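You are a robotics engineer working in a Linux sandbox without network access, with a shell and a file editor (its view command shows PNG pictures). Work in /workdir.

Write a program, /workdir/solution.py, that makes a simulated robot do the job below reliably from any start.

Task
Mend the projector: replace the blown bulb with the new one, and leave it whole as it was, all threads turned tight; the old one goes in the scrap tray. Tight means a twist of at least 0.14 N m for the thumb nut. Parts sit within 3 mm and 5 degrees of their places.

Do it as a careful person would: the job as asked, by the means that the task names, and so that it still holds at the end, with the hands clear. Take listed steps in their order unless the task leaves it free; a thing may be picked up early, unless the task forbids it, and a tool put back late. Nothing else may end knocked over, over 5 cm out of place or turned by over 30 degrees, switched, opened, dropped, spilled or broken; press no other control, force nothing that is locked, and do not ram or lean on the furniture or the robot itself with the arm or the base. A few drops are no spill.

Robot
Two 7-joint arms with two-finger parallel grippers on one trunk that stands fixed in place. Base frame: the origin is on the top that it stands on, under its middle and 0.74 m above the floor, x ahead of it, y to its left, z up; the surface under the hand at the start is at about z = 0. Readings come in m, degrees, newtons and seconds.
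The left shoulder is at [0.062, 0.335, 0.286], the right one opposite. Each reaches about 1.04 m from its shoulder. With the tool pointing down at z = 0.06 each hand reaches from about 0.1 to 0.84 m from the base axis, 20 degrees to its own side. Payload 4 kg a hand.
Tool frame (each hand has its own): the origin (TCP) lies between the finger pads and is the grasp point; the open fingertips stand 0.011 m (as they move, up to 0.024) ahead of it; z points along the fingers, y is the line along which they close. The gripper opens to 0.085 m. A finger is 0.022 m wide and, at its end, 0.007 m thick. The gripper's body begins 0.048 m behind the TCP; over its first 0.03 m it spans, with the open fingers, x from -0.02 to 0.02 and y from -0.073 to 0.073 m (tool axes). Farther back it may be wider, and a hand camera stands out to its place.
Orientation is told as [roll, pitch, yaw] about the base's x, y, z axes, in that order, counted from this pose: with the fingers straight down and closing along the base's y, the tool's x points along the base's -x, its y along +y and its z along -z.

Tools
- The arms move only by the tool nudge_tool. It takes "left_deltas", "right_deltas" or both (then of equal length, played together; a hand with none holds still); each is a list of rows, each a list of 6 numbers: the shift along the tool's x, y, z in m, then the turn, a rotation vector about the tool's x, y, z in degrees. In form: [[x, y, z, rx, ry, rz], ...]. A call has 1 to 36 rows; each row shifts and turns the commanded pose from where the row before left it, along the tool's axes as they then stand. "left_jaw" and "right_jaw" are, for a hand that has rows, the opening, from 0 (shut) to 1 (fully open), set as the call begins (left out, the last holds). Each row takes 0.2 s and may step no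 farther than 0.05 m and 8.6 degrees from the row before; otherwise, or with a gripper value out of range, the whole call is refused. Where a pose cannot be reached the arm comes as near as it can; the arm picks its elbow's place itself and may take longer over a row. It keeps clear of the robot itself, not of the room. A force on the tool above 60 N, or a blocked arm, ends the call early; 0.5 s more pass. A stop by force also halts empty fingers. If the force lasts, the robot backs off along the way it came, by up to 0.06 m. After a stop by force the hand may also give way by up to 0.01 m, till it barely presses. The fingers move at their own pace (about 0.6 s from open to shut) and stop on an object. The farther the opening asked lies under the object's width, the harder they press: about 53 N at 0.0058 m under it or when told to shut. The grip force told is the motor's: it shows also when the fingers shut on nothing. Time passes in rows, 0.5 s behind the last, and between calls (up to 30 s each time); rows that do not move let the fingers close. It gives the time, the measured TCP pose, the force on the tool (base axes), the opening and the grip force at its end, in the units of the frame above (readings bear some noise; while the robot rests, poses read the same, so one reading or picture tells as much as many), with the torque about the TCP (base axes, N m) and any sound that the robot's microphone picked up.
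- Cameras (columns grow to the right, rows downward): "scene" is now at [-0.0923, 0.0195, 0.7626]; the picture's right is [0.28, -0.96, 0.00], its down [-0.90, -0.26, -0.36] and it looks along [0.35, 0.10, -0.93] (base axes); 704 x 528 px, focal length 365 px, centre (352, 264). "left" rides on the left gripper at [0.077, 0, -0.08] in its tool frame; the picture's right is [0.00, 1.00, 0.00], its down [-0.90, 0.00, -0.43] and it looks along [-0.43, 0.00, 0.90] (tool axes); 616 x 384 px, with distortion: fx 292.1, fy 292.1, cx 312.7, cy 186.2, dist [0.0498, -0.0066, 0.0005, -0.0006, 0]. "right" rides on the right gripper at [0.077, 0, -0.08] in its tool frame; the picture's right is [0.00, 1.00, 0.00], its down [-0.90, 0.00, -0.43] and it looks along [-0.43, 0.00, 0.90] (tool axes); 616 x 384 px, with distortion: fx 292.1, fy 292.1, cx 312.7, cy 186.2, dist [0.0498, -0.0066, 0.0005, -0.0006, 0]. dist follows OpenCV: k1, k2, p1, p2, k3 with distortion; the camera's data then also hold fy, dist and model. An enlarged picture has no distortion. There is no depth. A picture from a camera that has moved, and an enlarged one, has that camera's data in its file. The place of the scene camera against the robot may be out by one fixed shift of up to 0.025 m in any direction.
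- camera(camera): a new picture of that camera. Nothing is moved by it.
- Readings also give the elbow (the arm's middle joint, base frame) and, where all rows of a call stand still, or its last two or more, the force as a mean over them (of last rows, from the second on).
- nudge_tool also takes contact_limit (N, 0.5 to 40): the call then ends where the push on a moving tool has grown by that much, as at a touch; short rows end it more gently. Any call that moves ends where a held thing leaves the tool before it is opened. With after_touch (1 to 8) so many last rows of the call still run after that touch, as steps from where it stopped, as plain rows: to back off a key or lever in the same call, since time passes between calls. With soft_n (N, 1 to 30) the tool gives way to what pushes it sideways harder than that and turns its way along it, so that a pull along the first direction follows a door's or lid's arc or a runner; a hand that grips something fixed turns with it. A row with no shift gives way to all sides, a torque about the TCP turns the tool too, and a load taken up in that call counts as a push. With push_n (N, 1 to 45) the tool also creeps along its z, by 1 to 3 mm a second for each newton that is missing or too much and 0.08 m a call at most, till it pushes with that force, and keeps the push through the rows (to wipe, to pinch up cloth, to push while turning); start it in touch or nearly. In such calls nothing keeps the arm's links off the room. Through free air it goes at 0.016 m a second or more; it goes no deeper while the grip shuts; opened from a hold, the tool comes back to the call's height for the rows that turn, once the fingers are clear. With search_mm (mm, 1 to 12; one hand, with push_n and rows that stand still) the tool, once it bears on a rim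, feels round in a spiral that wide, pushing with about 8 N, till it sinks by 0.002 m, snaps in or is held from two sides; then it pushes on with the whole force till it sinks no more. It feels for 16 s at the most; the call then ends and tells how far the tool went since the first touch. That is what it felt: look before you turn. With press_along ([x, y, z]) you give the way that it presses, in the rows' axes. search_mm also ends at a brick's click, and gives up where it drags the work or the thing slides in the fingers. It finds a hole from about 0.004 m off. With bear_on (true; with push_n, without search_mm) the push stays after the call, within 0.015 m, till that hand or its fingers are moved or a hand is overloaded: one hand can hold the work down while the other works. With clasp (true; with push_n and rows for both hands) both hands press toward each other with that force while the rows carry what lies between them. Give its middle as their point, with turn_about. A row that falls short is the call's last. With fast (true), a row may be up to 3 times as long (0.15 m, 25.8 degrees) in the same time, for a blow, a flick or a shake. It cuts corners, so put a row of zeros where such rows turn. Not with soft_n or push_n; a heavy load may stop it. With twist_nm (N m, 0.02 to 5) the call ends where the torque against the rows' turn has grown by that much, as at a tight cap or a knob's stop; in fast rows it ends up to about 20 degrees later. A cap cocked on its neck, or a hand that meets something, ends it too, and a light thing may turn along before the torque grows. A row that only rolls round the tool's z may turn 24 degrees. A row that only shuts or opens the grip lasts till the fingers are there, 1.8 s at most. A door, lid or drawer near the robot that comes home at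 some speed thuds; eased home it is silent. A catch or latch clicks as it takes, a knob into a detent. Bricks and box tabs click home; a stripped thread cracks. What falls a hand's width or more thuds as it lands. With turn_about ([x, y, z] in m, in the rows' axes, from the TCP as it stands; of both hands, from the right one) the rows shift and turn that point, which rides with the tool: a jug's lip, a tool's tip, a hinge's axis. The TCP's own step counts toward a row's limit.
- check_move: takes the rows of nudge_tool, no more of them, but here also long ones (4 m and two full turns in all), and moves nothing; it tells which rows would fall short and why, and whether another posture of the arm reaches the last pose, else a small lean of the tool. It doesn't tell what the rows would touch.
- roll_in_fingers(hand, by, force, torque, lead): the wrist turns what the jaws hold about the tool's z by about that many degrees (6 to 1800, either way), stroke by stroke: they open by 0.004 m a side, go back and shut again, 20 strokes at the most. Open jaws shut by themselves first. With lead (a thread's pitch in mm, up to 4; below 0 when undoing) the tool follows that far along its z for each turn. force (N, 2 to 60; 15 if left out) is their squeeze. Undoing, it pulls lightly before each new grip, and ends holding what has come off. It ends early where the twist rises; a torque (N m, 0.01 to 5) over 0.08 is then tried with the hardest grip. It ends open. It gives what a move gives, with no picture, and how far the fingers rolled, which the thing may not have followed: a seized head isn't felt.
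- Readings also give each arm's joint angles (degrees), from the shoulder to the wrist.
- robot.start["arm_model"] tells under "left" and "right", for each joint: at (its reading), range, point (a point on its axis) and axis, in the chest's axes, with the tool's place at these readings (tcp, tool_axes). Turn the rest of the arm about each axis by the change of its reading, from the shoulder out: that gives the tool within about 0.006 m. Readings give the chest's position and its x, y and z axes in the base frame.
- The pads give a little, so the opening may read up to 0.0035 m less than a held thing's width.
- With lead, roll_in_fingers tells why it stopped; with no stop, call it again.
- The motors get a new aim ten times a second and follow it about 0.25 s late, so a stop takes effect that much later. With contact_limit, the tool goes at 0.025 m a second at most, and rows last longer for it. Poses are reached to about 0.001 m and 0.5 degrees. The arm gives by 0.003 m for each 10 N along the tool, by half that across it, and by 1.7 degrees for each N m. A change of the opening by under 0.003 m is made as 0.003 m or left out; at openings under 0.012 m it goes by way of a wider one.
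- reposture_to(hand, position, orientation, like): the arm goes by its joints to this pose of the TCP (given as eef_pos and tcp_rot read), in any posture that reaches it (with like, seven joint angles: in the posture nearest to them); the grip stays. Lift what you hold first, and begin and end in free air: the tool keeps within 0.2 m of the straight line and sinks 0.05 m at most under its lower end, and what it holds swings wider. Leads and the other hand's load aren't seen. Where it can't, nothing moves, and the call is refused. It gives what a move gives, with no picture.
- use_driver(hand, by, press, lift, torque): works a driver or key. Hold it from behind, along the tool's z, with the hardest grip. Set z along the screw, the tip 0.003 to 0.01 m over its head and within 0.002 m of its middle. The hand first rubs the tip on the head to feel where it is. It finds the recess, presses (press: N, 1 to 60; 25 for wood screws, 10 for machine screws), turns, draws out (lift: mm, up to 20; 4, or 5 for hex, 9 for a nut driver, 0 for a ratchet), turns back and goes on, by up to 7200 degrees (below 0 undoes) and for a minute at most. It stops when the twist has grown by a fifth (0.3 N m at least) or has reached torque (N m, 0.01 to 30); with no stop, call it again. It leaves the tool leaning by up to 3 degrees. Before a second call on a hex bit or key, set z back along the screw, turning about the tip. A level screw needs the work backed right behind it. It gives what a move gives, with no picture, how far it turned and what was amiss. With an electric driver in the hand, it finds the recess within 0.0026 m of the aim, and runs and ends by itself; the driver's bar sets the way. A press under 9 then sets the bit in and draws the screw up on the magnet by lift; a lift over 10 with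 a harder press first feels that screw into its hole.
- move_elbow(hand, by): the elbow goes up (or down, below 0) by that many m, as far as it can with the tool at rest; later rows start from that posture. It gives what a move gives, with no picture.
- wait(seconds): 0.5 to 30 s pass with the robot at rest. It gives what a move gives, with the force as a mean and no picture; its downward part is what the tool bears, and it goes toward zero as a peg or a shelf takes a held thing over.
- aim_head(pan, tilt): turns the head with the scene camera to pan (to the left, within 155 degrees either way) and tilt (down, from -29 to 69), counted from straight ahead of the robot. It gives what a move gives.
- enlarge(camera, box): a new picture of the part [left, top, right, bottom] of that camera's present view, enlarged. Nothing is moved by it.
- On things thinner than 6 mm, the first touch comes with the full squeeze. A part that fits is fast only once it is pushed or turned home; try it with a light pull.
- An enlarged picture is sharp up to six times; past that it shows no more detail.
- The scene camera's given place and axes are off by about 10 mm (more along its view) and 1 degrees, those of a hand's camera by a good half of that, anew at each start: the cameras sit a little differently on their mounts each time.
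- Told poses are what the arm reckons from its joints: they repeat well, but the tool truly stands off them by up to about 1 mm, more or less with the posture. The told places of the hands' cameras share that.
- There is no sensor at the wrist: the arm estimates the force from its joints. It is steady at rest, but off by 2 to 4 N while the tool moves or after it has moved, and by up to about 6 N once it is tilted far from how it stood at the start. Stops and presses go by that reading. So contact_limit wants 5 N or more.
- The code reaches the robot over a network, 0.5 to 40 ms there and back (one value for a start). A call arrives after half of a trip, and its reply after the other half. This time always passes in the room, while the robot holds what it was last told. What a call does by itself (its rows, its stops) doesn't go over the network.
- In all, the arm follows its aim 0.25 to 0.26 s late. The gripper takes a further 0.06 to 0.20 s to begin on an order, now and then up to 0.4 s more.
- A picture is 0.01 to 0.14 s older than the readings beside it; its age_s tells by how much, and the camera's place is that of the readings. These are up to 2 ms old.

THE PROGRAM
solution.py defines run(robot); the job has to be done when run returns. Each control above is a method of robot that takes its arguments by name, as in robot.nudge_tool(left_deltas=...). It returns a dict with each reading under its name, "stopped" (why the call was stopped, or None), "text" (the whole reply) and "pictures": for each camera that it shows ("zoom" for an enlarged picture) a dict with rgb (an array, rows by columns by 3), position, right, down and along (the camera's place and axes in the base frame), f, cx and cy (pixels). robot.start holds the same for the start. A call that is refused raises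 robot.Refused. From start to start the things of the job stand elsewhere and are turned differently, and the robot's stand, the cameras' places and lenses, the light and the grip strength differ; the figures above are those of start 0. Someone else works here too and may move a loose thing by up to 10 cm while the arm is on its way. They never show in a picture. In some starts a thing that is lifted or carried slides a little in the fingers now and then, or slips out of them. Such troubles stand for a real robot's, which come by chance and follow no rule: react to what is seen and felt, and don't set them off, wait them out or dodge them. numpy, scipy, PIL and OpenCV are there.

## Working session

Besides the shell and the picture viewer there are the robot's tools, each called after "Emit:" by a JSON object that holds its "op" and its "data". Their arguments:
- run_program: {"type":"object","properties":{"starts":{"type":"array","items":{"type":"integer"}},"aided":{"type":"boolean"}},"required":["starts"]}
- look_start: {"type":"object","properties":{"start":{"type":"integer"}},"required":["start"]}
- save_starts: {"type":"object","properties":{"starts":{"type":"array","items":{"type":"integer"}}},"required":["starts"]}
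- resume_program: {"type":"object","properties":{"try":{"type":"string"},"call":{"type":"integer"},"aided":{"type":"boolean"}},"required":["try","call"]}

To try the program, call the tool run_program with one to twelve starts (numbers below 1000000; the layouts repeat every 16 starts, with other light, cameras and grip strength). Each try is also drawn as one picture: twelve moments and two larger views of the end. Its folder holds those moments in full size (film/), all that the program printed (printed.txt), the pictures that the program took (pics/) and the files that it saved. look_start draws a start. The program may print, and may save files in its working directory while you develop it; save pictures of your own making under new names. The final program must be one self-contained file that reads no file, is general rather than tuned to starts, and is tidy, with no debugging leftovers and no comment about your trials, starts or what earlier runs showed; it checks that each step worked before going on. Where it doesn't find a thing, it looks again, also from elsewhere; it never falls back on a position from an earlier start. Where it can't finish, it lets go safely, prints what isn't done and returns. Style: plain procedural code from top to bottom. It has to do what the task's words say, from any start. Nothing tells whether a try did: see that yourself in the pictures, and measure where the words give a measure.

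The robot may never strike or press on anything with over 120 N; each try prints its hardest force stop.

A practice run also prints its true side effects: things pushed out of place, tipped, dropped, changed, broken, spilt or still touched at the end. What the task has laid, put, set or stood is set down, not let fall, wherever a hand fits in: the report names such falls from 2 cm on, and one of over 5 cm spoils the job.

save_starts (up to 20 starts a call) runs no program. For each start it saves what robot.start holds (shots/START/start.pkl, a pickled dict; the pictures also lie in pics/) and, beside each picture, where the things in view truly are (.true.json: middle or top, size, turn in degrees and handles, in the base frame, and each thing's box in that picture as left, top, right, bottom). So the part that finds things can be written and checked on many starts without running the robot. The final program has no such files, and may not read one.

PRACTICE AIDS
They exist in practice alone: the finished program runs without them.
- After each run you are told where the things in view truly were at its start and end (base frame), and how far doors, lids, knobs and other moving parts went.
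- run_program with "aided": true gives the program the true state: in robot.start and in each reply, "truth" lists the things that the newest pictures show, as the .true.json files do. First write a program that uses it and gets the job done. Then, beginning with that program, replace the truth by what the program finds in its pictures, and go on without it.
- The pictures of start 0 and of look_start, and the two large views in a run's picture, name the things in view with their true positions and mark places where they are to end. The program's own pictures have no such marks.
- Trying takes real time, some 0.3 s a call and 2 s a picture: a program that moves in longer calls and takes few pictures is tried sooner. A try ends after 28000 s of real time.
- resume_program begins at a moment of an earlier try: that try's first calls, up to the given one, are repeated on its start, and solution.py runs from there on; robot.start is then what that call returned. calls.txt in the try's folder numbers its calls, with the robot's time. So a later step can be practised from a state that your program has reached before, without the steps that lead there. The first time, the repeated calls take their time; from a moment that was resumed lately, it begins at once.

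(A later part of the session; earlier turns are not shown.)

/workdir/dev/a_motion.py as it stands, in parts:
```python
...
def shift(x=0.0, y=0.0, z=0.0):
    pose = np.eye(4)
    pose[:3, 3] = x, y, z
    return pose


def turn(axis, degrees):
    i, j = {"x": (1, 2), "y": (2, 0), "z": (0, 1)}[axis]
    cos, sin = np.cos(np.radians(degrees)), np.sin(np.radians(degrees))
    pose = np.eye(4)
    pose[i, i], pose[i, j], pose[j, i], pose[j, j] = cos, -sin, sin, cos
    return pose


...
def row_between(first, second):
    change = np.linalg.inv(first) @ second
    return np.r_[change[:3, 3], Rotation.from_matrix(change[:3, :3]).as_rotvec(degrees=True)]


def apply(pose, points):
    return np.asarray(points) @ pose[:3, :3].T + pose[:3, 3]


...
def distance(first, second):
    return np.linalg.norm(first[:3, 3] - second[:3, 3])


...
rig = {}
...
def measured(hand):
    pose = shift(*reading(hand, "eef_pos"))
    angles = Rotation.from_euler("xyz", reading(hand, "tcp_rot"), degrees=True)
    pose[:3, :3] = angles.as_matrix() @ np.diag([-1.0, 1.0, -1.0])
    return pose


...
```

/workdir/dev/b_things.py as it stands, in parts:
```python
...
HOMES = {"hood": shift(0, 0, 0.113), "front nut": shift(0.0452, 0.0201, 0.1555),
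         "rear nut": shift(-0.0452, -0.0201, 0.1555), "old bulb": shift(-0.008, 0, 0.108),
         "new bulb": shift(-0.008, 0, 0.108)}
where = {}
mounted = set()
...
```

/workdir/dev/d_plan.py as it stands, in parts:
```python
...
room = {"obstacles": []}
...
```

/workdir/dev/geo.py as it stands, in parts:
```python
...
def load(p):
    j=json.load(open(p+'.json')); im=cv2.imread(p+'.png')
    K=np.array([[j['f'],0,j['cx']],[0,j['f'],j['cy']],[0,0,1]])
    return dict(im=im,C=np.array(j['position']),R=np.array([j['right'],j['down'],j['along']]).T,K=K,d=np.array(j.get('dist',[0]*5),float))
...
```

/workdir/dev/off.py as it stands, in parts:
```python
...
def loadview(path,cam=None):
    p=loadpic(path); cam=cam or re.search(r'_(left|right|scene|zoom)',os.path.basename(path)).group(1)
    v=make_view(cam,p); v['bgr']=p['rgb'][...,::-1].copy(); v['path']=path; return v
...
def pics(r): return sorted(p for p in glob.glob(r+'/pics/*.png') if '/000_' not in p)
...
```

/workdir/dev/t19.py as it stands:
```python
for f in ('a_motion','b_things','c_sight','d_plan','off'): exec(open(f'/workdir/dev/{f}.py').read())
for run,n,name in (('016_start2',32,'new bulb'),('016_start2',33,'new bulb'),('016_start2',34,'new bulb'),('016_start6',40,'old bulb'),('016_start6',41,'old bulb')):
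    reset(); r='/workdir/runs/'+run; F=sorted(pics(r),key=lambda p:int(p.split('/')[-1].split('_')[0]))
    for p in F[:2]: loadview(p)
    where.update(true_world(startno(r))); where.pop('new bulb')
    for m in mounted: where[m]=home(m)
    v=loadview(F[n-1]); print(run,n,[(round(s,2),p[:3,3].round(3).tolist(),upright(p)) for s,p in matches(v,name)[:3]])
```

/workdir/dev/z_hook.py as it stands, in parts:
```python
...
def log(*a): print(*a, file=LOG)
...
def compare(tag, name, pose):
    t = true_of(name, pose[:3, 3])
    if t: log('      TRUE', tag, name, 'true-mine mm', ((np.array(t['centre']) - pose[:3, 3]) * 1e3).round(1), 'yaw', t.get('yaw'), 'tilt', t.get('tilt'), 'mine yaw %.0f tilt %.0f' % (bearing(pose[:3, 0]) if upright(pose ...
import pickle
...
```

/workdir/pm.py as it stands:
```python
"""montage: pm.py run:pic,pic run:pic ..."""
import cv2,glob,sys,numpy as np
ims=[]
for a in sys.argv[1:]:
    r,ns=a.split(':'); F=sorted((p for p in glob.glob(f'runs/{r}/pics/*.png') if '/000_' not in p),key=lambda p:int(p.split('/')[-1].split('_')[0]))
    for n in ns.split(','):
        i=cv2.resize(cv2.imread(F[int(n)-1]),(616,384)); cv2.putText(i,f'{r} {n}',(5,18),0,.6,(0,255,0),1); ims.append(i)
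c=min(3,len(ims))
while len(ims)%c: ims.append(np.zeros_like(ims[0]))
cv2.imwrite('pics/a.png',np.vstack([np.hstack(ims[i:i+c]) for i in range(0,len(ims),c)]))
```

Emit:
{"op": "run_program", "data": {"starts": [48,49,52,55,56,57,58,59,60,61,62,63], "aided": true}}

```text
start 48: the program ran to its end; ended at 759 s after 323 calls; force stops 0; side effects: none; picture: runs/018_start48/film.png
truly, at the start (base frame, m): lamp hood middle [0.15, -0.035, 0.113], turned -90.0 degrees; new bulb middle [0.045, -0.24, 0.013], turned 155.0 degrees; thumb nut middle [0.13, 0.01, 0.155], turned -90.0 degrees; thumb nut middle [0.17, -0.08, 0.155], turned -90.0 degrees; proj scrap top [0.249, 0.281, 0.004], turned -81.0 degrees; leaflet middle [0.405, -0.066, 0.133], turned -97.0 degrees; slide projector middle [0.15, 0.014, 0.08], turned -90.0 degrees; scrap tray middle [0.249, 0.281, 0.014], turned -81.0 degrees; bulb holder middle [0.14, -0.245, 0.009], turned -90.0 degrees
truly, at the end (base frame, m): lamp hood middle [0.54, 0.311, 0.035], turned 100.0 degrees; new bulb middle [0.45, -0.409, 0.03], turned -109.0 degrees; thumb nut middle [0.39, 0.25, 0.008], turned -44.0 degrees; thumb nut middle [0.329, -0.499, 0.008], turned -142.0 degrees; blown bulb middle [0.262, 0.275, 0.017], turned 94.0 degrees; proj scrap top [0.25, 0.281, 0.004], turned -81.0 degrees
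Trouble: it found no way there; nothing moved
Trouble: the old bulb isn't where it was
Trouble: the old bulb isn't where it was
Trouble: no hand has room to move the old bulb
Trouble: no hand has room to move the old bulb
Trouble: no hand has room to move the old bulb
Trouble: no hand has room to move the old bulb
Trouble: no hand has room to move the old bulb
Trouble: no hand has room to move the old bulb
Not done: lay the old bulb in the tray; push the new bulb in; put the hood on; put the front nut on; turn the front nut tight; put the rear nut on; turn the rear nut tight

start 49: the program ran to its end; ended at 2255 s after 1576 calls; force stops 0; side effects: none; picture: runs/018_start49/film.png
truly, at the start (base frame, m): lamp hood middle [0.15, 0.135, 0.113], turned 90.0 degrees; new bulb middle [0.283, 0.121, 0.013], turned -54.0 degrees; thumb nut middle [0.17, 0.09, 0.155], turned 90.0 degrees; thumb nut middle [0.13, 0.18, 0.155], turned 90.0 degrees; proj scrap top [0.161, -0.178, 0.004], turned 95.0 degrees
truly, at the end (base frame, m): lamp hood middle [0.149, 0.136, 0.113], turned 90.0 degrees; thumb nut middle [0.17, 0.09, 0.155], turned 57.0 degrees; thumb nut middle [0.129, 0.18, 0.155], turned 7.0 degrees; blown bulb middle [0.173, -0.174, 0.017], turned 111.0 degrees; proj scrap top [0.161, -0.178, 0.004], turned 95.0 degrees
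Trouble: the old bulb isn't where it was
Trouble: the old bulb isn't where it was
The projector is mended.

start 52: the program ran to its end; ended at 990 s after 379 calls; force stops 0; side effects: proj hood is still touched; picture: runs/018_start52/film.png
truly, at the start (base frame, m): lamp hood middle [0.15, -0.035, 0.113], turned -90.0 degrees; new bulb middle [0.004, -0.144, 0.013], turned 100.0 degrees; thumb nut middle [0.13, 0.01, 0.155], turned -90.0 degrees; thumb nut middle [0.17, -0.08, 0.155], turned -90.0 degrees; proj scrap top [0.211, 0.302, 0.004], turned -66.0 degrees; leaflet middle [0.482, -0.09, 0.133], turned -109.0 degrees; scrap tray middle [0.211, 0.302, 0.014], turned -66.0 degrees; slide projector middle [0.15, 0.014, 0.08], turned -90.0 degrees
truly, at the end (base frame, m): lamp hood middle [0.429, -0.33, 0.548], turned -180.0 degrees; new bulb middle [0.15, -0.043, 0.108], turned 45.0 degrees; thumb nut middle [0.33, 0.01, 0.008], turned -126.0 degrees; thumb nut middle [0.33, 0.13, 0.008], turned -131.0 degrees; blown bulb middle [0.216, 0.295, 0.017], turned 50.0 degrees; proj scrap top [0.211, 0.302, 0.004], turned -66.0 degrees
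Trouble: the hood stands 52 mm proud of its place
Trouble: the hood stands 15 mm proud of its place
Trouble: something is in the way of the hood on the table
Trouble: something is in the way of the hood on the table
Trouble: something is in the way of the hood on the table
Trouble: something is in the way of the hood on the table
Trouble: something is in the way of the hood on the table
Trouble: there is no room to put the hood down
Trouble: there is no room to put the hood down
Trouble: there is no room to put the hood down
Trouble: there is no room to put the hood down
Trouble: there is no room to put the hood down
Trouble: there is no room to put the hood down
Trouble: there is no room to put the hood down
Trouble: there is no room to put the hood down
Trouble: there is no room to put the hood down
Not done: put the hood on; put the front nut on; turn the front nut tight; put the rear nut on; turn the rear nut tight

start 55: the program ran to its end; ended at 1257 s after 716 calls; force stops 0; side effects: none; picture: runs/018_start55/film.png
truly, at the start (base frame, m): lamp hood middle [0.2, -0.015, 0.113], turned 90.0 degrees; new bulb middle [0.109, 0.146, 0.013], turned 90.0 degrees; thumb nut middle [0.22, -0.06, 0.155], turned 90.0 degrees; thumb nut middle [0.18, 0.03, 0.155], turned 90.0 degrees; proj scrap top [0.272, -0.321, 0.004], turned 96.0 degrees; scrap tray middle [0.272, -0.321, 0.014], turned 96.0 degrees; slide projector middle [0.2, -0.064, 0.08], turned 90.0 degrees; bulb holder middle [0.21, 0.195, 0.009], turned 90.0 degrees
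truly, at the end (base frame, m): lamp hood middle [0.2, -0.014, 0.113], turned 90.0 degrees; new bulb middle [0.2, -0.007, 0.108], turned -25.0 degrees; thumb nut middle [0.22, -0.06, 0.155], turned -67.0 degrees; thumb nut middle [0.18, 0.03, 0.155], turned -66.0 degrees; blown bulb middle [0.281, -0.314, 0.017], turned -49.0 degrees; proj scrap top [0.272, -0.321, 0.004], turned 96.0 degrees
The projector is mended.

start 56: the program ran to its end; ended at 1022 s after 455 calls; force stops 0; side effects: none; picture: runs/018_start56/film.png
truly, at the start (base frame, m): lamp hood middle [0.2, 0.185, 0.113], turned 90.0 degrees; new bulb middle [0.319, 0.08, 0.013], turned -147.0 degrees; thumb nut middle [0.22, 0.14, 0.155], turned 90.0 degrees; thumb nut middle [0.18, 0.23, 0.155], turned 90.0 degrees; proj scrap top [0.23, -0.156, 0.004], turned 116.0 degrees; slide projector middle [0.2, 0.136, 0.08], turned 90.0 degrees; scrap tray middle [0.23, -0.156, 0.014], turned 116.0 degrees; bulb holder middle [0.21, 0.395, 0.009], turned 90.0 degrees
truly, at the end (base frame, m): lamp hood middle [0.092, -0.227, 0.027], turned -58.0 degrees; new bulb middle [0.201, 0.194, 0.108], turned 55.0 degrees; thumb nut middle [0.361, 0.071, 0.008], turned -149.0 degrees; thumb nut middle [0.331, -0.019, 0.008], turned -172.0 degrees; blown bulb middle [0.24, -0.142, 0.017], turned -50.0 degrees; proj scrap top [0.23, -0.156, 0.004], turned 116.0 degrees
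Trouble: the old bulb isn't where it was
Trouble: the old bulb isn't where it was
Trouble: the old bulb isn't where it was
Trouble: the hood stands 5 mm proud of its place
Trouble: the hood stands 51 mm proud of its place
Trouble: something is in the way of the hood on the table
Trouble: something is in the way of the hood on the table
Trouble: something is in the way of the hood on the table
Trouble: something is in the way of the hood on the table
Trouble: the left hand stopped: stopped (left hand): the held thing left the tool; the commanded pose is now the measured one
Trouble: no hand has room to move the hood
Not done: put the hood on; put the front nut on; turn the front nut tight; put the rear nut on; turn the rear nut tight

start 57: the program ran to its end; ended at 572 s after 379 calls; force stops 0; side effects: none; picture: runs/018_start57/film.png
truly, at the start (base frame, m): lamp hood middle [0.2, 0.185, 0.113], turned 90.0 degrees; new bulb middle [0.29, 0.315, 0.013], turned -13.0 degrees; thumb nut middle [0.22, 0.14, 0.155], turned 90.0 degrees; thumb nut middle [0.18, 0.23, 0.155], turned 90.0 degrees; proj scrap top [0.272, -0.173, 0.004], turned 87.0 degrees; slide projector middle [0.2, 0.136, 0.08], turned 90.0 degrees; scrap tray middle [0.272, -0.173, 0.014], turned 87.0 degrees; bulb holder middle [0.21, 0.395, 0.009], turned 90.0 degrees
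truly, at the end (base frame, m): lamp hood middle [0.2, 0.185, 0.113], turned 90.0 degrees; new bulb middle [0.29, 0.315, 0.013], turned -13.0 degrees; thumb nut middle [0.22, 0.14, 0.155], turned 90.0 degrees; thumb nut middle [0.18, 0.23, 0.155], turned 90.0 degrees; proj scrap top [0.272, -0.173, 0.004], turned 87.0 degrees
Trouble: the new bulb isn't where it was
Trouble: the new bulb isn't where it was
Trouble: the new bulb isn't where it was
Trouble: the new bulb can't be found
Trouble: the new bulb isn't where it was
Trouble: the new bulb isn't where it was
Trouble: the new bulb isn't where it was
Trouble: the new bulb can't be found
Not done: stand the new bulb up; take the front nut off; take the rear nut off; take the hood off; lay the old bulb in the tray; push the new bulb in; put the hood on; put the front nut on; turn the front nut tight; put the rear nut on; turn the rear nut tight

start 58: the program ran to its end; ended at 628 s after 304 calls; force stops 0; side effects: none; picture: runs/018_start58/film.png
truly, at the start (base frame, m): lamp hood middle [0.2, 0.135, 0.113], turned 90.0 degrees; new bulb middle [0.071, 0.206, 0.013], turned -44.0 degrees; thumb nut middle [0.22, 0.09, 0.155], turned 90.0 degrees; thumb nut middle [0.18, 0.18, 0.155], turned 90.0 degrees; proj scrap top [0.125, -0.179, 0.004], turned 117.0 degrees; slide projector middle [0.2, 0.086, 0.08], turned 90.0 degrees
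truly, at the end (base frame, m): lamp hood middle [-0.001, 0.16, 0.035], turned -160.0 degrees; new bulb middle [0.329, -0.14, 0.03], turned 59.0 degrees; thumb nut middle [0.359, 0.009, 0.008], turned 140.0 degrees; thumb nut middle [0.36, 0.219, 0.008], turned -47.0 degrees; blown bulb middle [0.138, -0.173, 0.017], turned -70.0 degrees; proj scrap top [0.125, -0.179, 0.004], turned 117.0 degrees
Trouble: the old bulb isn't where it was
Trouble: the old bulb isn't where it was
Trouble: no hand has room to move the old bulb
Trouble: no hand has room to move the old bulb
Trouble: no hand has room to move the old bulb
Trouble: no hand has room to move the old bulb
Trouble: no hand has room to move the old bulb
Trouble: no hand has room to move the old bulb
Not done: lay the old bulb in the tray; push the new bulb in; put the hood on; put the front nut on; turn the front nut tight; put the rear nut on; turn the rear nut tight

start 59: the program ran to its end; ended at 1489 s after 844 calls; force stops 0; side effects: none; picture: runs/018_start59/film.png
truly, at the start (base frame, m): lamp hood middle [0.15, 0.135, 0.113], turned 90.0 degrees; new bulb middle [0.019, 0.174, 0.013], turned 103.0 degrees; thumb nut middle [0.17, 0.09, 0.155], turned 90.0 degrees; thumb nut middle [0.13, 0.18, 0.155], turned 90.0 degrees; proj scrap top [0.085, -0.185, 0.004], turned 96.0 degrees; slide projector middle [0.15, 0.086, 0.08], turned 90.0 degrees; bulb holder middle [0.16, 0.345, 0.009], turned 90.0 degrees
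truly, at the end (base frame, m): lamp hood middle [0.152, 0.141, 0.113], turned 90.0 degrees; new bulb middle [0.151, 0.149, 0.108], turned -37.0 degrees; thumb nut middle [0.171, 0.096, 0.155], turned 148.0 degrees; thumb nut middle [0.131, 0.186, 0.155], turned 45.0 degrees; blown bulb middle [0.092, -0.185, 0.017], turned -89.0 degrees; proj scrap top [0.085, -0.185, 0.004], turned 96.0 degrees
Trouble: the tray isn't where it was
The projector is mended.

start 60: the program ran to its end; ended at 1351 s after 648 calls; force stops 0; side effects: none; picture: runs/018_start60/film.png
truly, at the start (base frame, m): lamp hood middle [0.15, -0.035, 0.113], turned -90.0 degrees; new bulb middle [0.126, -0.183, 0.013], turned 13.0 degrees; thumb nut middle [0.13, 0.01, 0.155], turned -90.0 degrees; thumb nut middle [0.17, -0.08, 0.155], turned -90.0 degrees; proj scrap top [0.202, 0.254, 0.004], turned -93.0 degrees; leaflet middle [0.47, 0.09, 0.133], turned -86.0 degrees
truly, at the end (base frame, m): lamp hood middle [0.149, -0.035, 0.113], turned -90.0 degrees; new bulb middle [0.15, -0.043, 0.108], turned 69.0 degrees; thumb nut middle [0.13, 0.01, 0.155], turned -7.0 degrees; thumb nut middle [0.17, -0.08, 0.155], turned 152.0 degrees; blown bulb middle [0.215, 0.233, 0.017], turned 30.0 degrees; proj scrap top [0.202, 0.254, 0.004], turned -93.0 degrees
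Trouble: the new bulb stands 7 mm proud of its place
Trouble: the fingers closed to 48.2 mm on the hood
The projector is mended.

start 61: the program ran to its end; ended at 2086 s after 1258 calls; force stops 0; side effects: none; picture: runs/018_start61/film.png
truly, at the start (base frame, m): lamp hood middle [0.2, 0.185, 0.113], turned 90.0 degrees; new bulb middle [0.295, 0.493, 0.013], turned -49.0 degrees; thumb nut middle [0.22, 0.14, 0.155], turned 90.0 degrees; thumb nut middle [0.18, 0.23, 0.155], turned 90.0 degrees; proj scrap top [0.198, -0.143, 0.004], turned 103.0 degrees; slide projector middle [0.2, 0.136, 0.08], turned 90.0 degrees; bulb holder middle [0.21, 0.395, 0.009], turned 90.0 degrees
truly, at the end (base frame, m): lamp hood middle [0.201, 0.185, 0.113], turned 90.0 degrees; new bulb middle [0.2, 0.193, 0.108], turned -167.0 degrees; thumb nut middle [0.22, 0.14, 0.155], turned 54.0 degrees; thumb nut middle [0.18, 0.23, 0.155], turned 67.0 degrees; blown bulb middle [0.214, -0.14, 0.016], turned -90.0 degrees; proj scrap top [0.198, -0.143, 0.004], turned 103.0 degrees
Trouble: the old bulb isn't where it was
Trouble: the old bulb isn't where it was
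Trouble: the old bulb isn't where it was
Trouble: the old bulb isn't where it was
Trouble: the old bulb isn't where it was
Trouble: the old bulb isn't where it was
Trouble: the old bulb can't be found
Trouble: the hood stands 8 mm proud of its place
The projector is mended.

start 62: the program ran to its end; ended at 614 s after 305 calls; force stops 0; side effects: none; picture: runs/018_start62/film.png
truly, at the start (base frame, m): lamp hood middle [0.15, 0.135, 0.113], turned 90.0 degrees; new bulb middle [0.286, 0.324, 0.013], turned -83.0 degrees; thumb nut middle [0.17, 0.09, 0.155], turned 90.0 degrees; thumb nut middle [0.13, 0.18, 0.155], turned 90.0 degrees; proj scrap top [0.228, -0.203, 0.004], turned 64.0 degrees; slide projector middle [0.15, 0.086, 0.08], turned 90.0 degrees; scrap tray middle [0.228, -0.203, 0.014], turned 64.0 degrees
truly, at the end (base frame, m): lamp hood middle [0.059, -0.17, 0.035], turned -160.0 degrees; new bulb middle [0.299, 0.07, 0.03], turned 40.0 degrees; thumb nut middle [0.299, -0.05, 0.008], turned 96.0 degrees; thumb nut middle [0.299, 0.22, 0.008], turned 46.0 degrees; blown bulb middle [0.238, -0.185, 0.017], turned 149.0 degrees; proj scrap top [0.228, -0.203, 0.004], turned 64.0 degrees
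Trouble: the old bulb isn't where it was
Trouble: the old bulb isn't where it was
Trouble: no hand has room to move the old bulb
Trouble: no hand has room to move the old bulb
Trouble: no hand has room to move the old bulb
Trouble: no hand has room to move the old bulb
Trouble: no hand has room to move the old bulb
Trouble: no hand has room to move the old bulb
Not done: lay the old bulb in the tray; push the new bulb in; put the hood on; put the front nut on; turn the front nut tight; put the rear nut on; turn the rear nut tight

start 63: the program ran to its end; ended at 1320 s after 650 calls; force stops 0; side effects: none; picture: runs/018_start63/film.png
truly, at the start (base frame, m): lamp hood middle [0.15, -0.035, 0.113], turned -90.0 degrees; new bulb middle [0.224, -0.21, 0.013], turned 5.0 degrees; thumb nut middle [0.13, 0.01, 0.155], turned -90.0 degrees; thumb nut middle [0.17, -0.08, 0.155], turned -90.0 degrees; proj scrap top [0.26, 0.287, 0.004], turned -101.0 degrees; leaflet middle [0.47, -0.071, 0.133], turned -110.0 degrees; slide projector middle [0.15, 0.014, 0.08], turned -90.0 degrees
truly, at the end (base frame, m): lamp hood middle [0.151, -0.036, 0.113], turned -90.0 degrees; thumb nut middle [0.13, 0.01, 0.155], turned -138.0 degrees; thumb nut middle [0.17, -0.08, 0.155], turned 107.0 degrees; blown bulb middle [0.262, 0.268, 0.017], turned 11.0 degrees; proj scrap top [0.26, 0.287, 0.004], turned -101.0 degrees
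Trouble: the old bulb isn't where it was
Trouble: the old bulb isn't where it was
Trouble: the old bulb isn't where it was
The projector is mended.
```

```bash
cd /workdir && cat >> dev/off.py <<'E'
NAMES = {'hood': 'lamp hood', 'new bulb': 'new bulb', 'old bulb': 'blown', 'front nut': 'thumb nut', 'rear nut': 'thumb nut', 'tray': 'scrap tray', 'holder': 'bulb holder'}
def snaps(run):
    r='/workdir/runs/'+run; F=sorted(pics(r),key=lambda p:int(p.split('/')[-1].split('_')[0])); out=[]
    with open(r+'/snaps.pkl','rb') as f:
        while 1:
            try: s=pickle.load(f)
            except EOFError: break
            s['path']=F[s['n']-1] if s['n']<=len(F) else None; s['run']=run; out.append(s)
    rm=next((s['room'] for s in out if s['room']),None)
    for s in out: s['room']=rm
    return [s for s in out if s['path']]
def restore(s):
    rig.clear(); rig.update(s['rig']); where.clear(); where.update(s['where']); mounted.clear(); mounted.update(s['mounted'])
    if s['room']: room.update(s['room'])
    return loadview(s['path'],s['camera'])
def true_of(s,name,near):
    c=[t for t in s['truth'] or [] if NAMES.get(name,'?') in t['name'] and 'centre' in t and not t['name'].startswith('goal')]
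    return min(c,key=lambda t:np.linalg.norm(np.array(t['centre'])-near),default=None)
def allruns(*pats): return [os.path.basename(r) for p in pats for r in sorted(glob.glob('/workdir/runs/%s*'%p))]
E
for s in 48 49 52 55 56 57 58 59 60 61 62 63; do echo "== $s $(ls runs/018_start$s/pics/*.png | wc -l)"; grep -E "TRUE load|LOWER" runs/018_start$s/log.txt | sed -E 's/ +TRUE load //; s/true-mine mm//; s/ +LOWER [a-z ]+/=> /; s/ +/ /g; s/mine yaw/|/; s/tilt/t/g; s/yaw//' | tr '\n' ' ' | sed -E 's/(=> [-0-9.]+) /\1\n/g' | awk '{l=$0; gsub(/[][]/," "); n=0; for(i=1;i<=NF;i++) if($i ~ /^-?[0-9]/){n++; if(n<=3 && ($i>2.2||$i<-2.2)) b=1}; if(b || $NF>4.5 || $NF<-4.5) print l; b=0}' | cut -c1-150; done
```

```text
== 48 71
new bulb [ 0.5 1.1 -2.7]  -109.0 t 0 | -120 t 0 => 2.6
hood [-0.2 0.7 -4.4]  100.0 t 1 | -80 t 0 => 4.2
== 49 105
new bulb [-3.4 -0.7 0. ]  9.0 t 1 | 20 t 0 => -0.0
new bulb [-0.8 1.2 0. ]  68.0 t 1 | -90 t 0 => 12.5
== 52 56
hood [ 0.6 0.3 -10.7]  100.0 t 0 | -80 t 0 => 11.1
hood [-0.4 -0.2 -0.3]  -90.0 t 0 | 90 t 0 => 79.8
hood [ 0.4 0.7 -6. ]  80.0 t 5 | -100 t 0 => 10.0
hood [-0.1 -7.8 -8.5]  -90.0 t 3 | 90 t 0 => 21.0
hood [ 2. 10. -6.2]  80.0 t 8 | -100 t 0 => 13.7
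hood [-1.4 10.2 -6.3]  100.0 t 8 | -80 t 0 => 13.8
hood [-9.4 -3.1 -6.8]  -160.0 t 8 | 20 t 0 => 13.5
hood [-9.4 -3.4 -7.2]  -160.0 t 8 | 20 t 0 => 13.7
hood [-1.4 -9.6 -6.7]  -100.0 t 8 | 80 t 0 => 12.9
== 55 57
== 56 109
hood [ 0.8 -1. -2.9]  -80.0 t 0 | 100 t 0 => 2.4
hood [-0.5 -0.4 -4.5]  90.0 t 0 | -90 t 0 => 85.2
hood [-0.1 -0.6 -9.9]  -100.0 t 1 | 80 t 0 => 10.7
hood [-0.6 -0. -0.1]  90.0 t 0 | -90 t 0 => 80.7
hood [-1.9 -1.3 -9.1]  -140.0 t 6 | 40 t 0 => 13.6
hood [ -0.7 -1.9 -14. ]  -100.0 t 5 | 80 t 0 => 18.1
hood [ -1.7 0.5 -13.4]  160.0 t 5 | -20 t 0 => 13.5
hood [ 0.6 -0.5 -13.2]  -160.0 t 0 | 20 t 0 => 13.3
== 57 188
== 58 68
== 59 63
== 60 61
new bulb [-0.1 -0.1 -5.5]  79.0 t 1 | -90 t 0 => 6.7
new bulb [-0.6 -0.2 -5. ]  129.0 t 0 | -40 t 0 => 5.5
hood [ 0.5 0.6 -4.7]  -90.0 t 0 | 90 t 0 => 5.1
== 61 199
hood [ 0.2 1.1 -8.4]  90.0 t 1 | -90 t 0 => 8.8
hood [-0.2 -0.5 -8.3]  160.0 t 1 | -20 t 0 => 7.8
== 62 62
== 63 83
new bulb [ 0.8 -3.6 0.2]  108.0 t 2 | 120 t 0 => 0.6
hood [-0.3 -0.2 -3.7]  60.0 t 1 | -120 t 0 => 4.3
hood [-0.1 -1.1 -3.2]  -90.0 t 0 | 90 t 0 => 6.7
front nut [-1.2 1.6 -1.1]  -119.0 t 0 | 105 t 0 => 6.7
rear nut [ 1.8 -0.3 -0.2]  120.0 t 0 | -15 t 0 => 5.2
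```

```bash
cd /workdir && for s in 48 49 56 57 58 59 61 62 63; do echo "$s: $(grep -B1 "isn't where" runs/018_start$s/log.txt | grep -oE "pic [0-9]+" | cut -c5- | tr '\n' ' ')"; done; for s in 49 55 59 60 61 63; do echo "$s: $(grep -E "TWIST|STEP tighten" runs/018_start$s/log.txt | awk '/STEP/{printf " ##"; next} {if(k++%2==0){a=$2; s=$4} else printf " %d", 100*(a-$2); t+=$4; n++} END{printf " sd %.2f", t/n}')"; done
```

```text
48: 40 50 
49: 42 51 
56: 39 62 74 
57: 26 31 62 106 111 142 
58: 43 58 
59: 
61: 39 58 68 94 126 128 
62: 39 58 
63: 41 60 63 
49:  ## -1 0 13 19 9 0 -4 13 13 3 -6 10 13 1 -7 14 15 0 -10 6 18 0 -5 1 6 8 -9 -7 24 ## -1 7 11 6 7 -1 -14 12 13 0 -13 17 6 3 -7 7 15 -3 -6 9 16 -8 -7 7 22 sd 0.05
55:  ## 4 -2 -3 15 12 3 -6 6 20 ## 10 15 10 14 25 sd 0.04
59:  ## -13 8 11 13 13 -2 -6 7 28 ## 15 4 17 -15 13 -7 0 20 sd 0.05
60:  ## 15 10 21 ## 1 1 4 10 21 sd 0.05
61:  ## 9 -4 -5 -10 24 ## -3 0 -3 10 12 3 -5 1 12 6 -6 -3 16 -6 4 -3 10 0 -1 -1 -2 20 sd 0.04
63:  ## -3 -3 12 13 32 ## -6 21 sd 0.04
```

```bash
cd /workdir && python - <<'E'
import re,numpy as np
for s in (49,55,59,60,61,63):
    L=open(f'runs/018_start{s}/log.txt').read()
    for part in L.split('=== STEP ')[1:]:
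        if not part.startswith('tighten'): continue
        R=np.array(re.findall(r'holds_twist>spin .*? M([-\d.]+) w([\d.]+) g(\d+).*\n +TWIST ([-\d.]+).*\n.*\n +TWIST ([-\d.]+)',part),float)
        print(s,'g%d'%R[0,2],'first',(100*(R[:,0]-R[:,4])).round().astype(int).tolist()[:12],'mean first %.2f rest %.2f'%((R[:,0]-R[:,4]).mean(),(R[:,3]-R[:,4]).mean()))
E
python pm.py 018_start48:40,50 018_start49:42 018_start56:39 018_start57:26,31 018_start58:43 018_start61:39 018_start62:39
```

```text
49 g48 first [14, 24, 30, 55, 34, 20, 11, 42, 30, 25, 9, 28] mean first 0.26 rest 0.05
49 g48 first [12, 22, 27, 40, 30, 25, 9, 40, 38, 11, 2, 38] mean first 0.25 rest 0.04
55 g45 first [22, 15, 19, 22, 28, 27, 11, 15, 33] mean first 0.21 rest 0.05
55 g44 first [24, 32, 23, 30, 44] mean first 0.31 rest 0.15
59 g53 first [0, 28, 35, 26, 21, 12, 14, 32, 48] mean first 0.24 rest 0.07
59 g53 first [33, 23, 40, 10, 46, 18, 8, 37] mean first 0.27 rest 0.06
60 g40 first [33, 39, 44] mean first 0.39 rest 0.16
60 g39 first [26, 14, 23, 42, 42] mean first 0.29 rest 0.08
61 g50 first [27, 15, 12, 14, 54] mean first 0.24 rest 0.03
61 g50 first [34, 17, 16, 31, 36, 30, 12, 18, 38, 29, 19, 16] mean first 0.24 rest 0.03
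63 g42 first [18, 21, 27, 40, 51] mean first 0.31 rest 0.10
63 g41 first [5, 46] mean first 0.26 rest 0.08
```

View /workdir/pics/a.png

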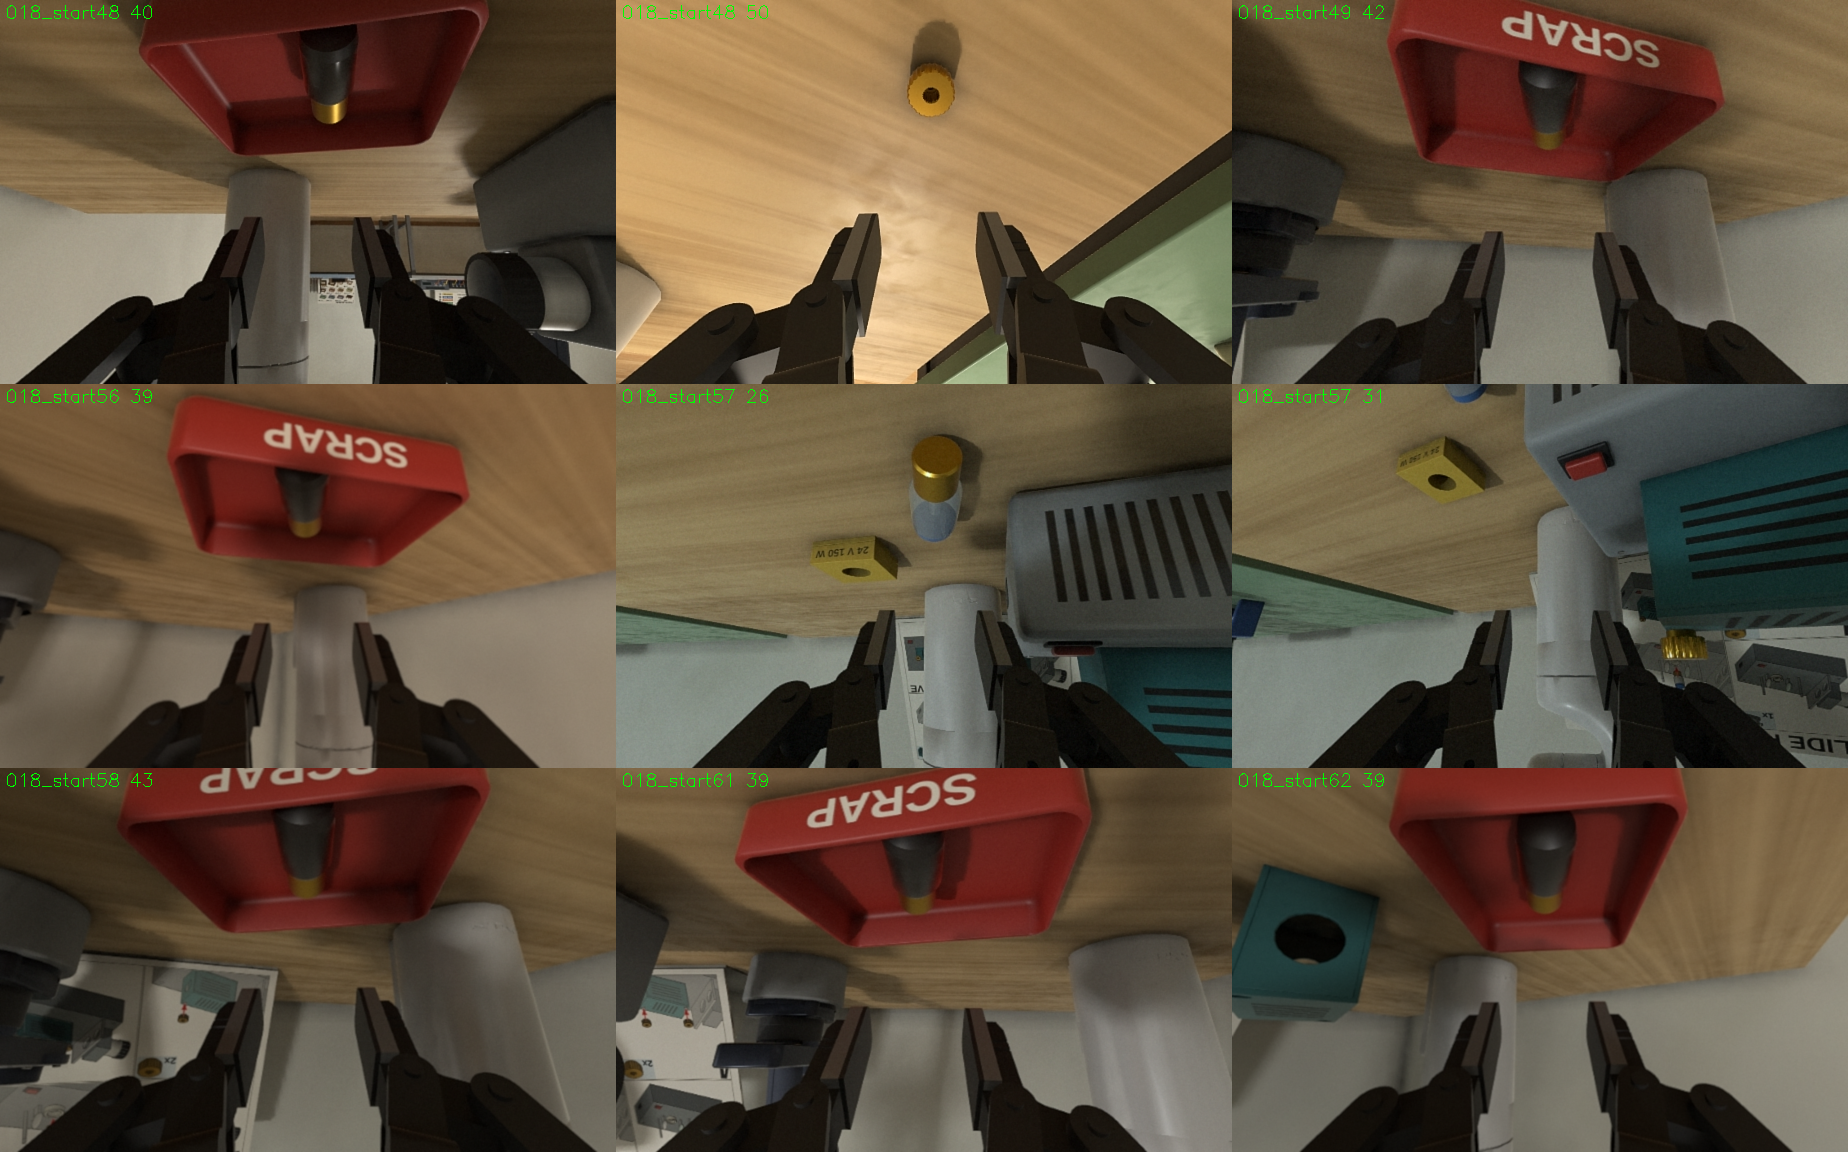

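```bash
cd /workdir && ls -l --time-style=full-iso solution.py dev/t19.py | awk '{print $7,$9}'; for s in 48 49 52 55 56 57 58 59 60 61 62 63; do d=runs/018_start$s; echo $s $(stat -c %y $d/solution.py | cut -c12-19) $(ls -tr $d/pics/*.png | head -1 | xargs stat -c %y | cut -c12-19) $(stat -c %y $d/log.txt | cut -c12-19) $(stat -c %y $d/film.png | cut -c12-19); done; for s in 0 5 7 9; do stat -c %y runs/017_start$s/film.png | cut -c12-19; done; stat -c %y dev/x_nut.py | cut -c12-19; ps aux --sort=-%cpu | head -5 | cut -c1-150; python - <<'E'
import re,collections
for s in (55,60):
    L=open(f'/workdir/runs/018_start{s}/log.txt').read(); t0=0; out=[]
    for part in L.split('=== STEP ')[1:]:
        T=re.findall(r'^ *(\d+\.\d) \S+ [lr] \[',part,re.M)
        if T: out.append('%s %.0f/%d'%(part.split('\n')[0][:14],float(T[-1])-t0,len(T))); t0=float(T[-1])
    print(s,'; '.join(out))
E
```

```text
03:33:54.062307695 dev/t19.py
03:33:52.853348797 solution.py
48 03:44:55 00:00:00 04:03:23 00:00:00
49 03:44:41 00:00:00 04:36:43 00:00:00
52 03:44:25 00:00:00 04:12:02 00:00:00
55 03:44:41 00:00:00 04:14:54 00:00:00
56 03:44:38 00:00:00 04:12:34 00:00:00
57 03:44:40 00:00:00 03:56:57 00:00:00
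58 03:44:52 00:00:00 04:00:08 00:00:00
59 03:44:56 00:00:00 04:21:44 00:00:00
60 03:44:53 00:00:00 04:18:25 00:00:00
61 03:44:25 00:00:00 04:34:26 00:00:00
62 03:44:25 00:00:00 03:58:45 00:00:00
63 03:44:24 00:00:00 04:17:15 00:00:00
00:00:00
00:00:00
00:00:00
00:00:00
03:22:45
USER       PID %CPU %MEM    VSZ   RSS TTY      STAT START   TIME COMMAND
agent     5569  4.7  0.0   5772  3012 ?        S    07:25   0:00 bash /dev/fd/3
root         1  0.3  0.3  65464 13636 ?        S<Ll 00:04   1:27 /process_api --firecracker-init --addr 0.0.0.0:2024 --max-ws-buffer-size 32768 --bloc
root      5563  0.0  0.0      0     0 ?        I    07:25   0:00 [kdamond.0]
55 survey 19/5; calibrate left 21/5; calibrate righ 26/7; survey 13/7; stand_up new b 84/31; take_nut_off f 141/52; take_nut_off r 142/55; clear_away hoo 35/13; scrap old bulb 32/18; put_on new bul 45/23; put_on hood 38/15; put_on front n 29/15; tighten front  338/110; put_on rear nu 33/15; tighten rear n 256/93; retire 5/2
60 survey 20/5; calibrate left 22/5; calibrate righ 26/7; survey 14/7; stand_up new b 94/35; take_nut_off f 147/53; take_nut_off r 146/51; clear_away hoo 56/15; scrap old bulb 43/20; put_on new bul 124/45; put_on hood 102/27; put_on front n 39/16; tighten front  207/80; put_on rear nu 47/18; tighten rear n 257/92; retire 6/2
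```

```bash
cd /workdir && cat > dev/t20.py <<'E'
for f in ('a_motion','b_things','c_sight','d_plan','off'): exec(open(f'/workdir/dev/{f}.py').read())
for run in allruns(*sys.argv[1:]):
    S=snaps(run); P=None; L=open(f'/workdir/runs/{run}/log.txt').read(); last=None
    for s in S:
        for t in s['truth'] or []:
            if t['name']=='slide projector':
                P=shift(*t['centre'][:2],0)@turn('z',t['yaw']+180)@shift(-0.049)
                if last is not None and distance(P,last)>0.0008: print('   ',run[4:],'projector moved',((P-last)[:2,3]*1e3).round(1),t['yaw'],s['n'],s['stack'][-40:])
                last=P if last is None or distance(P,last)>0.0008 else last
        if s['stack'].endswith('put_on>bring>look') and P is not None:
            rig.update(s['rig']); ld=rig['load']; n=ld['name']; t=true_of(s,n,measured(ld['hand'])[:3,3])
            if not t: continue
            M=s['where']['projector']; e=row_between(P,M); off=apply(np.linalg.inv(P@HOMES[n]),t['centre'])
            tool=measured(ld['hand']); h=(np.linalg.inv(tool)@np.r_[t['centre'],1])[:3]-ld['hold'][:3,3]
            low=re.search(r'pic %d .*?LOWER [a-z ]+([-\d.]+)'%s['n'],L,re.S)
            print(run[4:],s['n'],n[:5],ld['hand'][0],'proj err',(e[[0,1,5]]*[1e3,1e3,1]).round(1),'load off',(off[:2]*1e3).round(1),'hold err',(h*1e3).round(1),'t',t.get('tilt'),'low',low and low[1])
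E
python dev/t20.py 018
```

```text
start49 92 new b r proj err [ 0.2 -0.2  0.1] load off [-1. -1.] hold err [ 1.2 -0.8 -0. ] t 1 low 12.5
start49 94 hood r proj err [ 0.2 -0.2  0.1] load off [-1. -1.] hold err [ 1.1 -1.   0.5] t 0 low 0.0
start49 96 front r proj err [ 0.2 -0.2  0.1] load off [-0.2 -1.1] hold err [-0.6 -0.   0.1] t 0 low 0.0
start49 100 rear  r proj err [ 0.2 -0.2  0.1] load off [ 0.2 -0.9] hold err [-0.6  0.   1.9] t 0 low 1.6
start52 42 new b l proj err [ 1.1  0.3 -0.2] load off [2. 0.] hold err [-1.1 -0.6  0.1] t 0 low 1.2
start52 44 hood r proj err [-0.7 -0.5  0.2] load off [-1.  0.] hold err [-0.2 -0.4  0.3] t 0 low 79.8
start52 48 hood r proj err [-6.6  0.1  0.2] load off [-14.   0.] hold err [-7.8 -0.1  8.5] t 3 low 21.0
start55 44 new b r proj err [-1.  -0.5  0.1] load off [0. 0.] hold err [-0.5  0.8  0.2] t 1 low 0.9
start55 46 hood r proj err [-1.  -0.5  0.1] load off [-1. -1.] hold err [ 0.3 -0.3 -0.3] t 0 low 0.0
start55 48 front r proj err [-1.  -0.5  0.1] load off [-1.2 -0.1] hold err [-0.2 -0.2 -0.5] t 0 low -0.1
start55 52 rear  r proj err [-1.  -0.5  0.1] load off [0.2 0.1] hold err [-1.   0.6 -0.4] t 0 low 0.1
    start56 projector moved [1. 1.] 90.0 38 scrap>bring>look
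start56 95 new b r proj err [ 1.4 -1.7 -0.1] load off [ 2. -1.] hold err [0.2 0.7 1.1] t 1 low 2.8
start56 97 hood l proj err [ 1.8 -0.1  0.1] load off [ 2. -1.] hold err [0.4 0.5 4.5] t 0 low 85.2
start56 101 hood l proj err [ 1.8 -0.1  0.1] load off [ 2. -1.] hold err [0.  0.6 0.1] t 0 low 80.7
    start58 projector moved [-1.9  1. ] 91.0 41 scrap>bring>look
    start59 projector moved [1. 6.] 90.0 41 scrap>bring>look
start59 50 new b r proj err [ 6.4  0.4 -0. ] load off [6. 0.] hold err [ 0.7 -0.1 -1. ] t 1 low 0.8
start59 52 hood r proj err [ 0.6  1.4 -0.5] load off [0. 1.] hold err [ 0.2 -0.6 -0.3] t 0 low 0.2
start59 54 front r proj err [ 0.6  1.4 -0.5] load off [-0.2 -0.1] hold err [-1.7 -0.2 -0.2] t 0 low -0.4
start59 58 rear  r proj err [ 0.6  1.4 -0.5] load off [0.2 0.1] hold err [-1.7  0.3  0.4] t 0 low -0.9
start60 42 new b r proj err [0.2 0.1 0.1] load off [0. 0.] hold err [-0.1 -0.1  5.5] t 1 low 6.7
start60 46 new b r proj err [0.2 0.1 0.1] load off [-1.  1.] hold err [-0.6 -0.9  0. ] t 1 low 1.2
start60 50 hood l proj err [-0.  -0.6  0. ] load off [ 0. -1.] hold err [-1.8 -0.5  4.4] t 0 low 5.1
start60 52 front l proj err [-0.  -0.6  0. ] load off [-0.2 -0.1] hold err [-0.3 -0.1 -0.1] t 0 low 0.1
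start60 56 rear  r proj err [0.2 0.1 0.1] load off [0.2 1.1] hold err [-0.6  0.5  0.3] t 0 low -0.5
start61 182 new b r proj err [-0.1 -0.5 -0.1] load off [-1.  0.] hold err [0.2 1.1 0. ] t 0 low 1.1
start61 184 hood l proj err [ 0.7  0.7 -0. ] load off [-1.  1.] hold err [-1.1 -0.1  8.4] t 1 low 8.8
start61 188 hood l proj err [ 0.7  0.7 -0. ] load off [0. 1.] hold err [-0.3 -0.5  0.3] t 0 low -0.1
start61 190 front r proj err [-0.1 -0.5 -0.1] load off [-0.2 -0.1] hold err [ 0.2 -0.4 -0.1] t 0 low 0.0
start61 194 rear  r proj err [-0.1 -0.5 -0.1] load off [-0.8  0.1] hold err [ 1.  -0.4 -0.1] t 0 low 0.0
start63 70 new b r proj err [0.4 0.7 0.1] load off [0. 1.] hold err [-0.4 -0.1 -0.3] t 0 low 1.1
start63 72 hood l proj err [-1.2  0.5 -0.2] load off [-2.  0.] hold err [1.1 0.1 3.2] t 0 low 6.7
start63 74 front l proj err [-1.2  0.5 -0.2] load off [0.8 1.9] hold err [-1.9  0.7  1.1] t 0 low 6.7
start63 78 rear  l proj err [-1.2  0.5 -0.2] load off [-1.8 -0.9] hold err [-1.9  0.2  0.2] t 0 low 5.2
```

```bash
cd /workdir && for s in 48 49 52 55 56 58 59 60 61 62 63; do echo -n "$s: "; awk '/=== STEP scrap/{f=1} /bring/{if(f)exit} f' runs/018_start$s/log.txt | grep -E "^ *[0-9.]+ scrap(>grasp>set_jaws|>lift)? " | python -c "
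import sys,re
z0=None
for l in sys.stdin:
    m=re.search(r'\[([-\d.]+), ([-\d.]+), ([-\d.]+)\] \[(.*?)\] F\[(.*?)\]',l); z=float(m[3])
    if z0 is None: z0=z; print('lean',m[4].split(',')[1],end=' ')
    if 'lift' in l: print('| lift F',m[5],end=''); break
    print('%.1f:%s%s'%(z-z0,m[5].replace(' ',''),' '+re.search('heard: \w+',l)[0][7:] if 'heard' in l else ''),end='  ')
print()"; done; grep -h "projector fit" runs/018_start5[269]/log.txt | awk '{printf "%s | ", $0}' | sed -E 's/ +projector fit//g; s/ +/ /g' | cut -c1-1500
```

```text
48: lean  -0.1 0.0:0,-1,0  0.0:0,-3,-11  0.0:1,-6,-20  1.9:3,-3,-23  16.5:1,0,0 pop  | lift F 1, 2, 2
49: lean  15.2 0.0:3,0,1  0.0:4,3,-7  0.0:4,6,-15  12.3:0,1,-1 pop  | lift F 0, -1, -2
52: lean  -15.1 0.0:0,-1,0  0.0:1,2,-14  8.3:1,0,0 pop  | lift F 2, 0, -3
55: lean  14.9 0.0:2,-1,1  0.0:3,1,-10  8.0:2,-1,1 pop  | lift F -1, -2, -2
56: lean  14.8 0.0:-2,0,0  0.0:-1,3,-7  0.0:-1,4,-12  0.1:0,7,-20  2.8:-1,6,-21  4.2:-1,3,-25  7.7:-1,-3,-29  | lift F 0, 1, 0
58: lean  15.0 0.0:0,0,3  0.0:0,1,-6  0.0:1,3,-14  0.7:2,4,-20  3.1:2,3,-23  5.4:1,-2,-28  21.3:0,0,1 pop  | lift F 0, 0, 0
59: lean  -15.0 0.0:-6,0,1  0.0:-4,-1,-9  0.0:-4,-3,-21  1.8:-2,-3,-28  24.9:-1,-1,5 pop  | lift F -2, 0, -2
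60: lean  -14.8 0.0:-2,-2,0  0.0:-1,1,-13  8.1:-1,0,0 pop  | lift F -1, 0, 0
61: lean  15.0 0.0:-1,1,2  0.0:-1,3,-5  0.0:0,6,-12  11.8:0,3,-2 pop  | lift F 0, 1, -3
62: lean  15.0 0.0:0,2,0  0.0:0,4,-8  0.0:1,6,-16  1.2:1,7,-22  3.9:3,4,-24  20.3:2,2,-1 pop  | lift F 1, 0, 0
63: lean  -0.2 0.0:1,0,2  0.1:1,-2,-8  0.1:3,-4,-18  12.4:0,1,-2 pop  | lift F 1, 0, -1
 [ 0.2 -0.3 -0.2] like 0.78 | [0. 0.1 0.1] like 0.73 | [ 0.4 0. -0. ] like 0.93 | [0.6 0.5 0.1] like 0.98 | [-1.1 -0.2 0.1] like 0.86 | [0.1 0. 0. ] like 0.39 | [ 1.4 -0. -0. ] like 0.43 | [-0.6 0. 0.1] like 0.81 | [-0. 0.2 -0.1] like 0.89 | [-0.1 -0.1 0. ] like 0.93 | [-0.5 -0.2 0. ] like 0.93 | [-1.9 1.1 -0.3] like 0.87 | [ 1.7 -1.9 1.5] like 0.36 | [ 0. 0. -0.] like 0.36 | [-0.2 -0. 0.2] like 0.87 | [-0.1 0.2 -0.1] like 0.87 | [-0.1 -0.4 0. ] like 0.91 | [ 0.9 -0.1 -0.3] like 0.98 | [-0. -0. -0.] like 0.88 | [-1. 0.1 0.2] like 0.53 | [0.1 0.2 0.4] like 0.82 | [0.1 0.5 0.4] like 0.82 | [ 0.5 -0. 0.1] like 0.78 | [0.1 1. 0.2] like 0.86 | [0.6 0.6 0.1] like 0.82 | [0.2 0.9 0.3] like 0.86 | <string>:8: SyntaxWarning: invalid escape sequence '\w'
<string>:8: SyntaxWarning: invalid escape sequence '\w'
<string>:8: SyntaxWarning: invalid escape sequence '\w'
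<string>:8: SyntaxWarning: invalid escape sequence '\w'
<string>:8: SyntaxWarning: invalid escape sequence '\w'
<string>:8: SyntaxWarning: invalid escape sequence '\w'
<string>:8: SyntaxWarning: invalid escape sequence '\w'
<string>:8: SyntaxWarning: invalid escape sequence '\w'
<string>:8: SyntaxWarning: invalid escape sequence '\w'
<string>:8: SyntaxWarning: invalid escape sequence '\w'
<string>:8: SyntaxWarning: invalid escape sequence '\w'
```

```bash
cd /workdir && cat > dev/t21.py <<'E'
for f in ('a_motion','b_things','c_sight','d_plan','off'): exec(open(f'/workdir/dev/{f}.py').read())
for run in allruns(*sys.argv[1:]):
    last={}; out=[]; held=set()
    for s in snaps(run):
        ld=s['rig']['load']
        if ld: held.add(NAMES[ld['name']])
        for t in s['truth'] or []:
            n=t['name']
            if 'centre' not in t or n.startswith('goal') or 'thumb' in n: continue
            c=np.array(t['centre'])
            if ld and NAMES[ld['name']] in n or s['stack'].endswith(('set_on_table>look','scrap>look')) and any(h in n for h in held): last[n]=None; continue
            if last.get(n) is not None and np.linalg.norm(c-last[n])>0.012: out.append('%s %s pic%d %s'%(n,((c-last[n])*1e3).round().tolist(),s['n'],s['stack'][-32:]))
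            last[n]=c
    print(run[4:],'; '.join(out)[:300])
E
python dev/t21.py 018; python pm.py 018_start52:44,46,48 018_start60:42,44 018_start63:74 018_start49:92 018_start56:38,97
```

```text
start48 
start49 
start52 
start55 
start56 
start57 
start58 
start59 
start60 lamp hood [0.0, -92.0, 0.0] pic48 put_on>pick_up>reach>look
start61 
start62 
start63 
```

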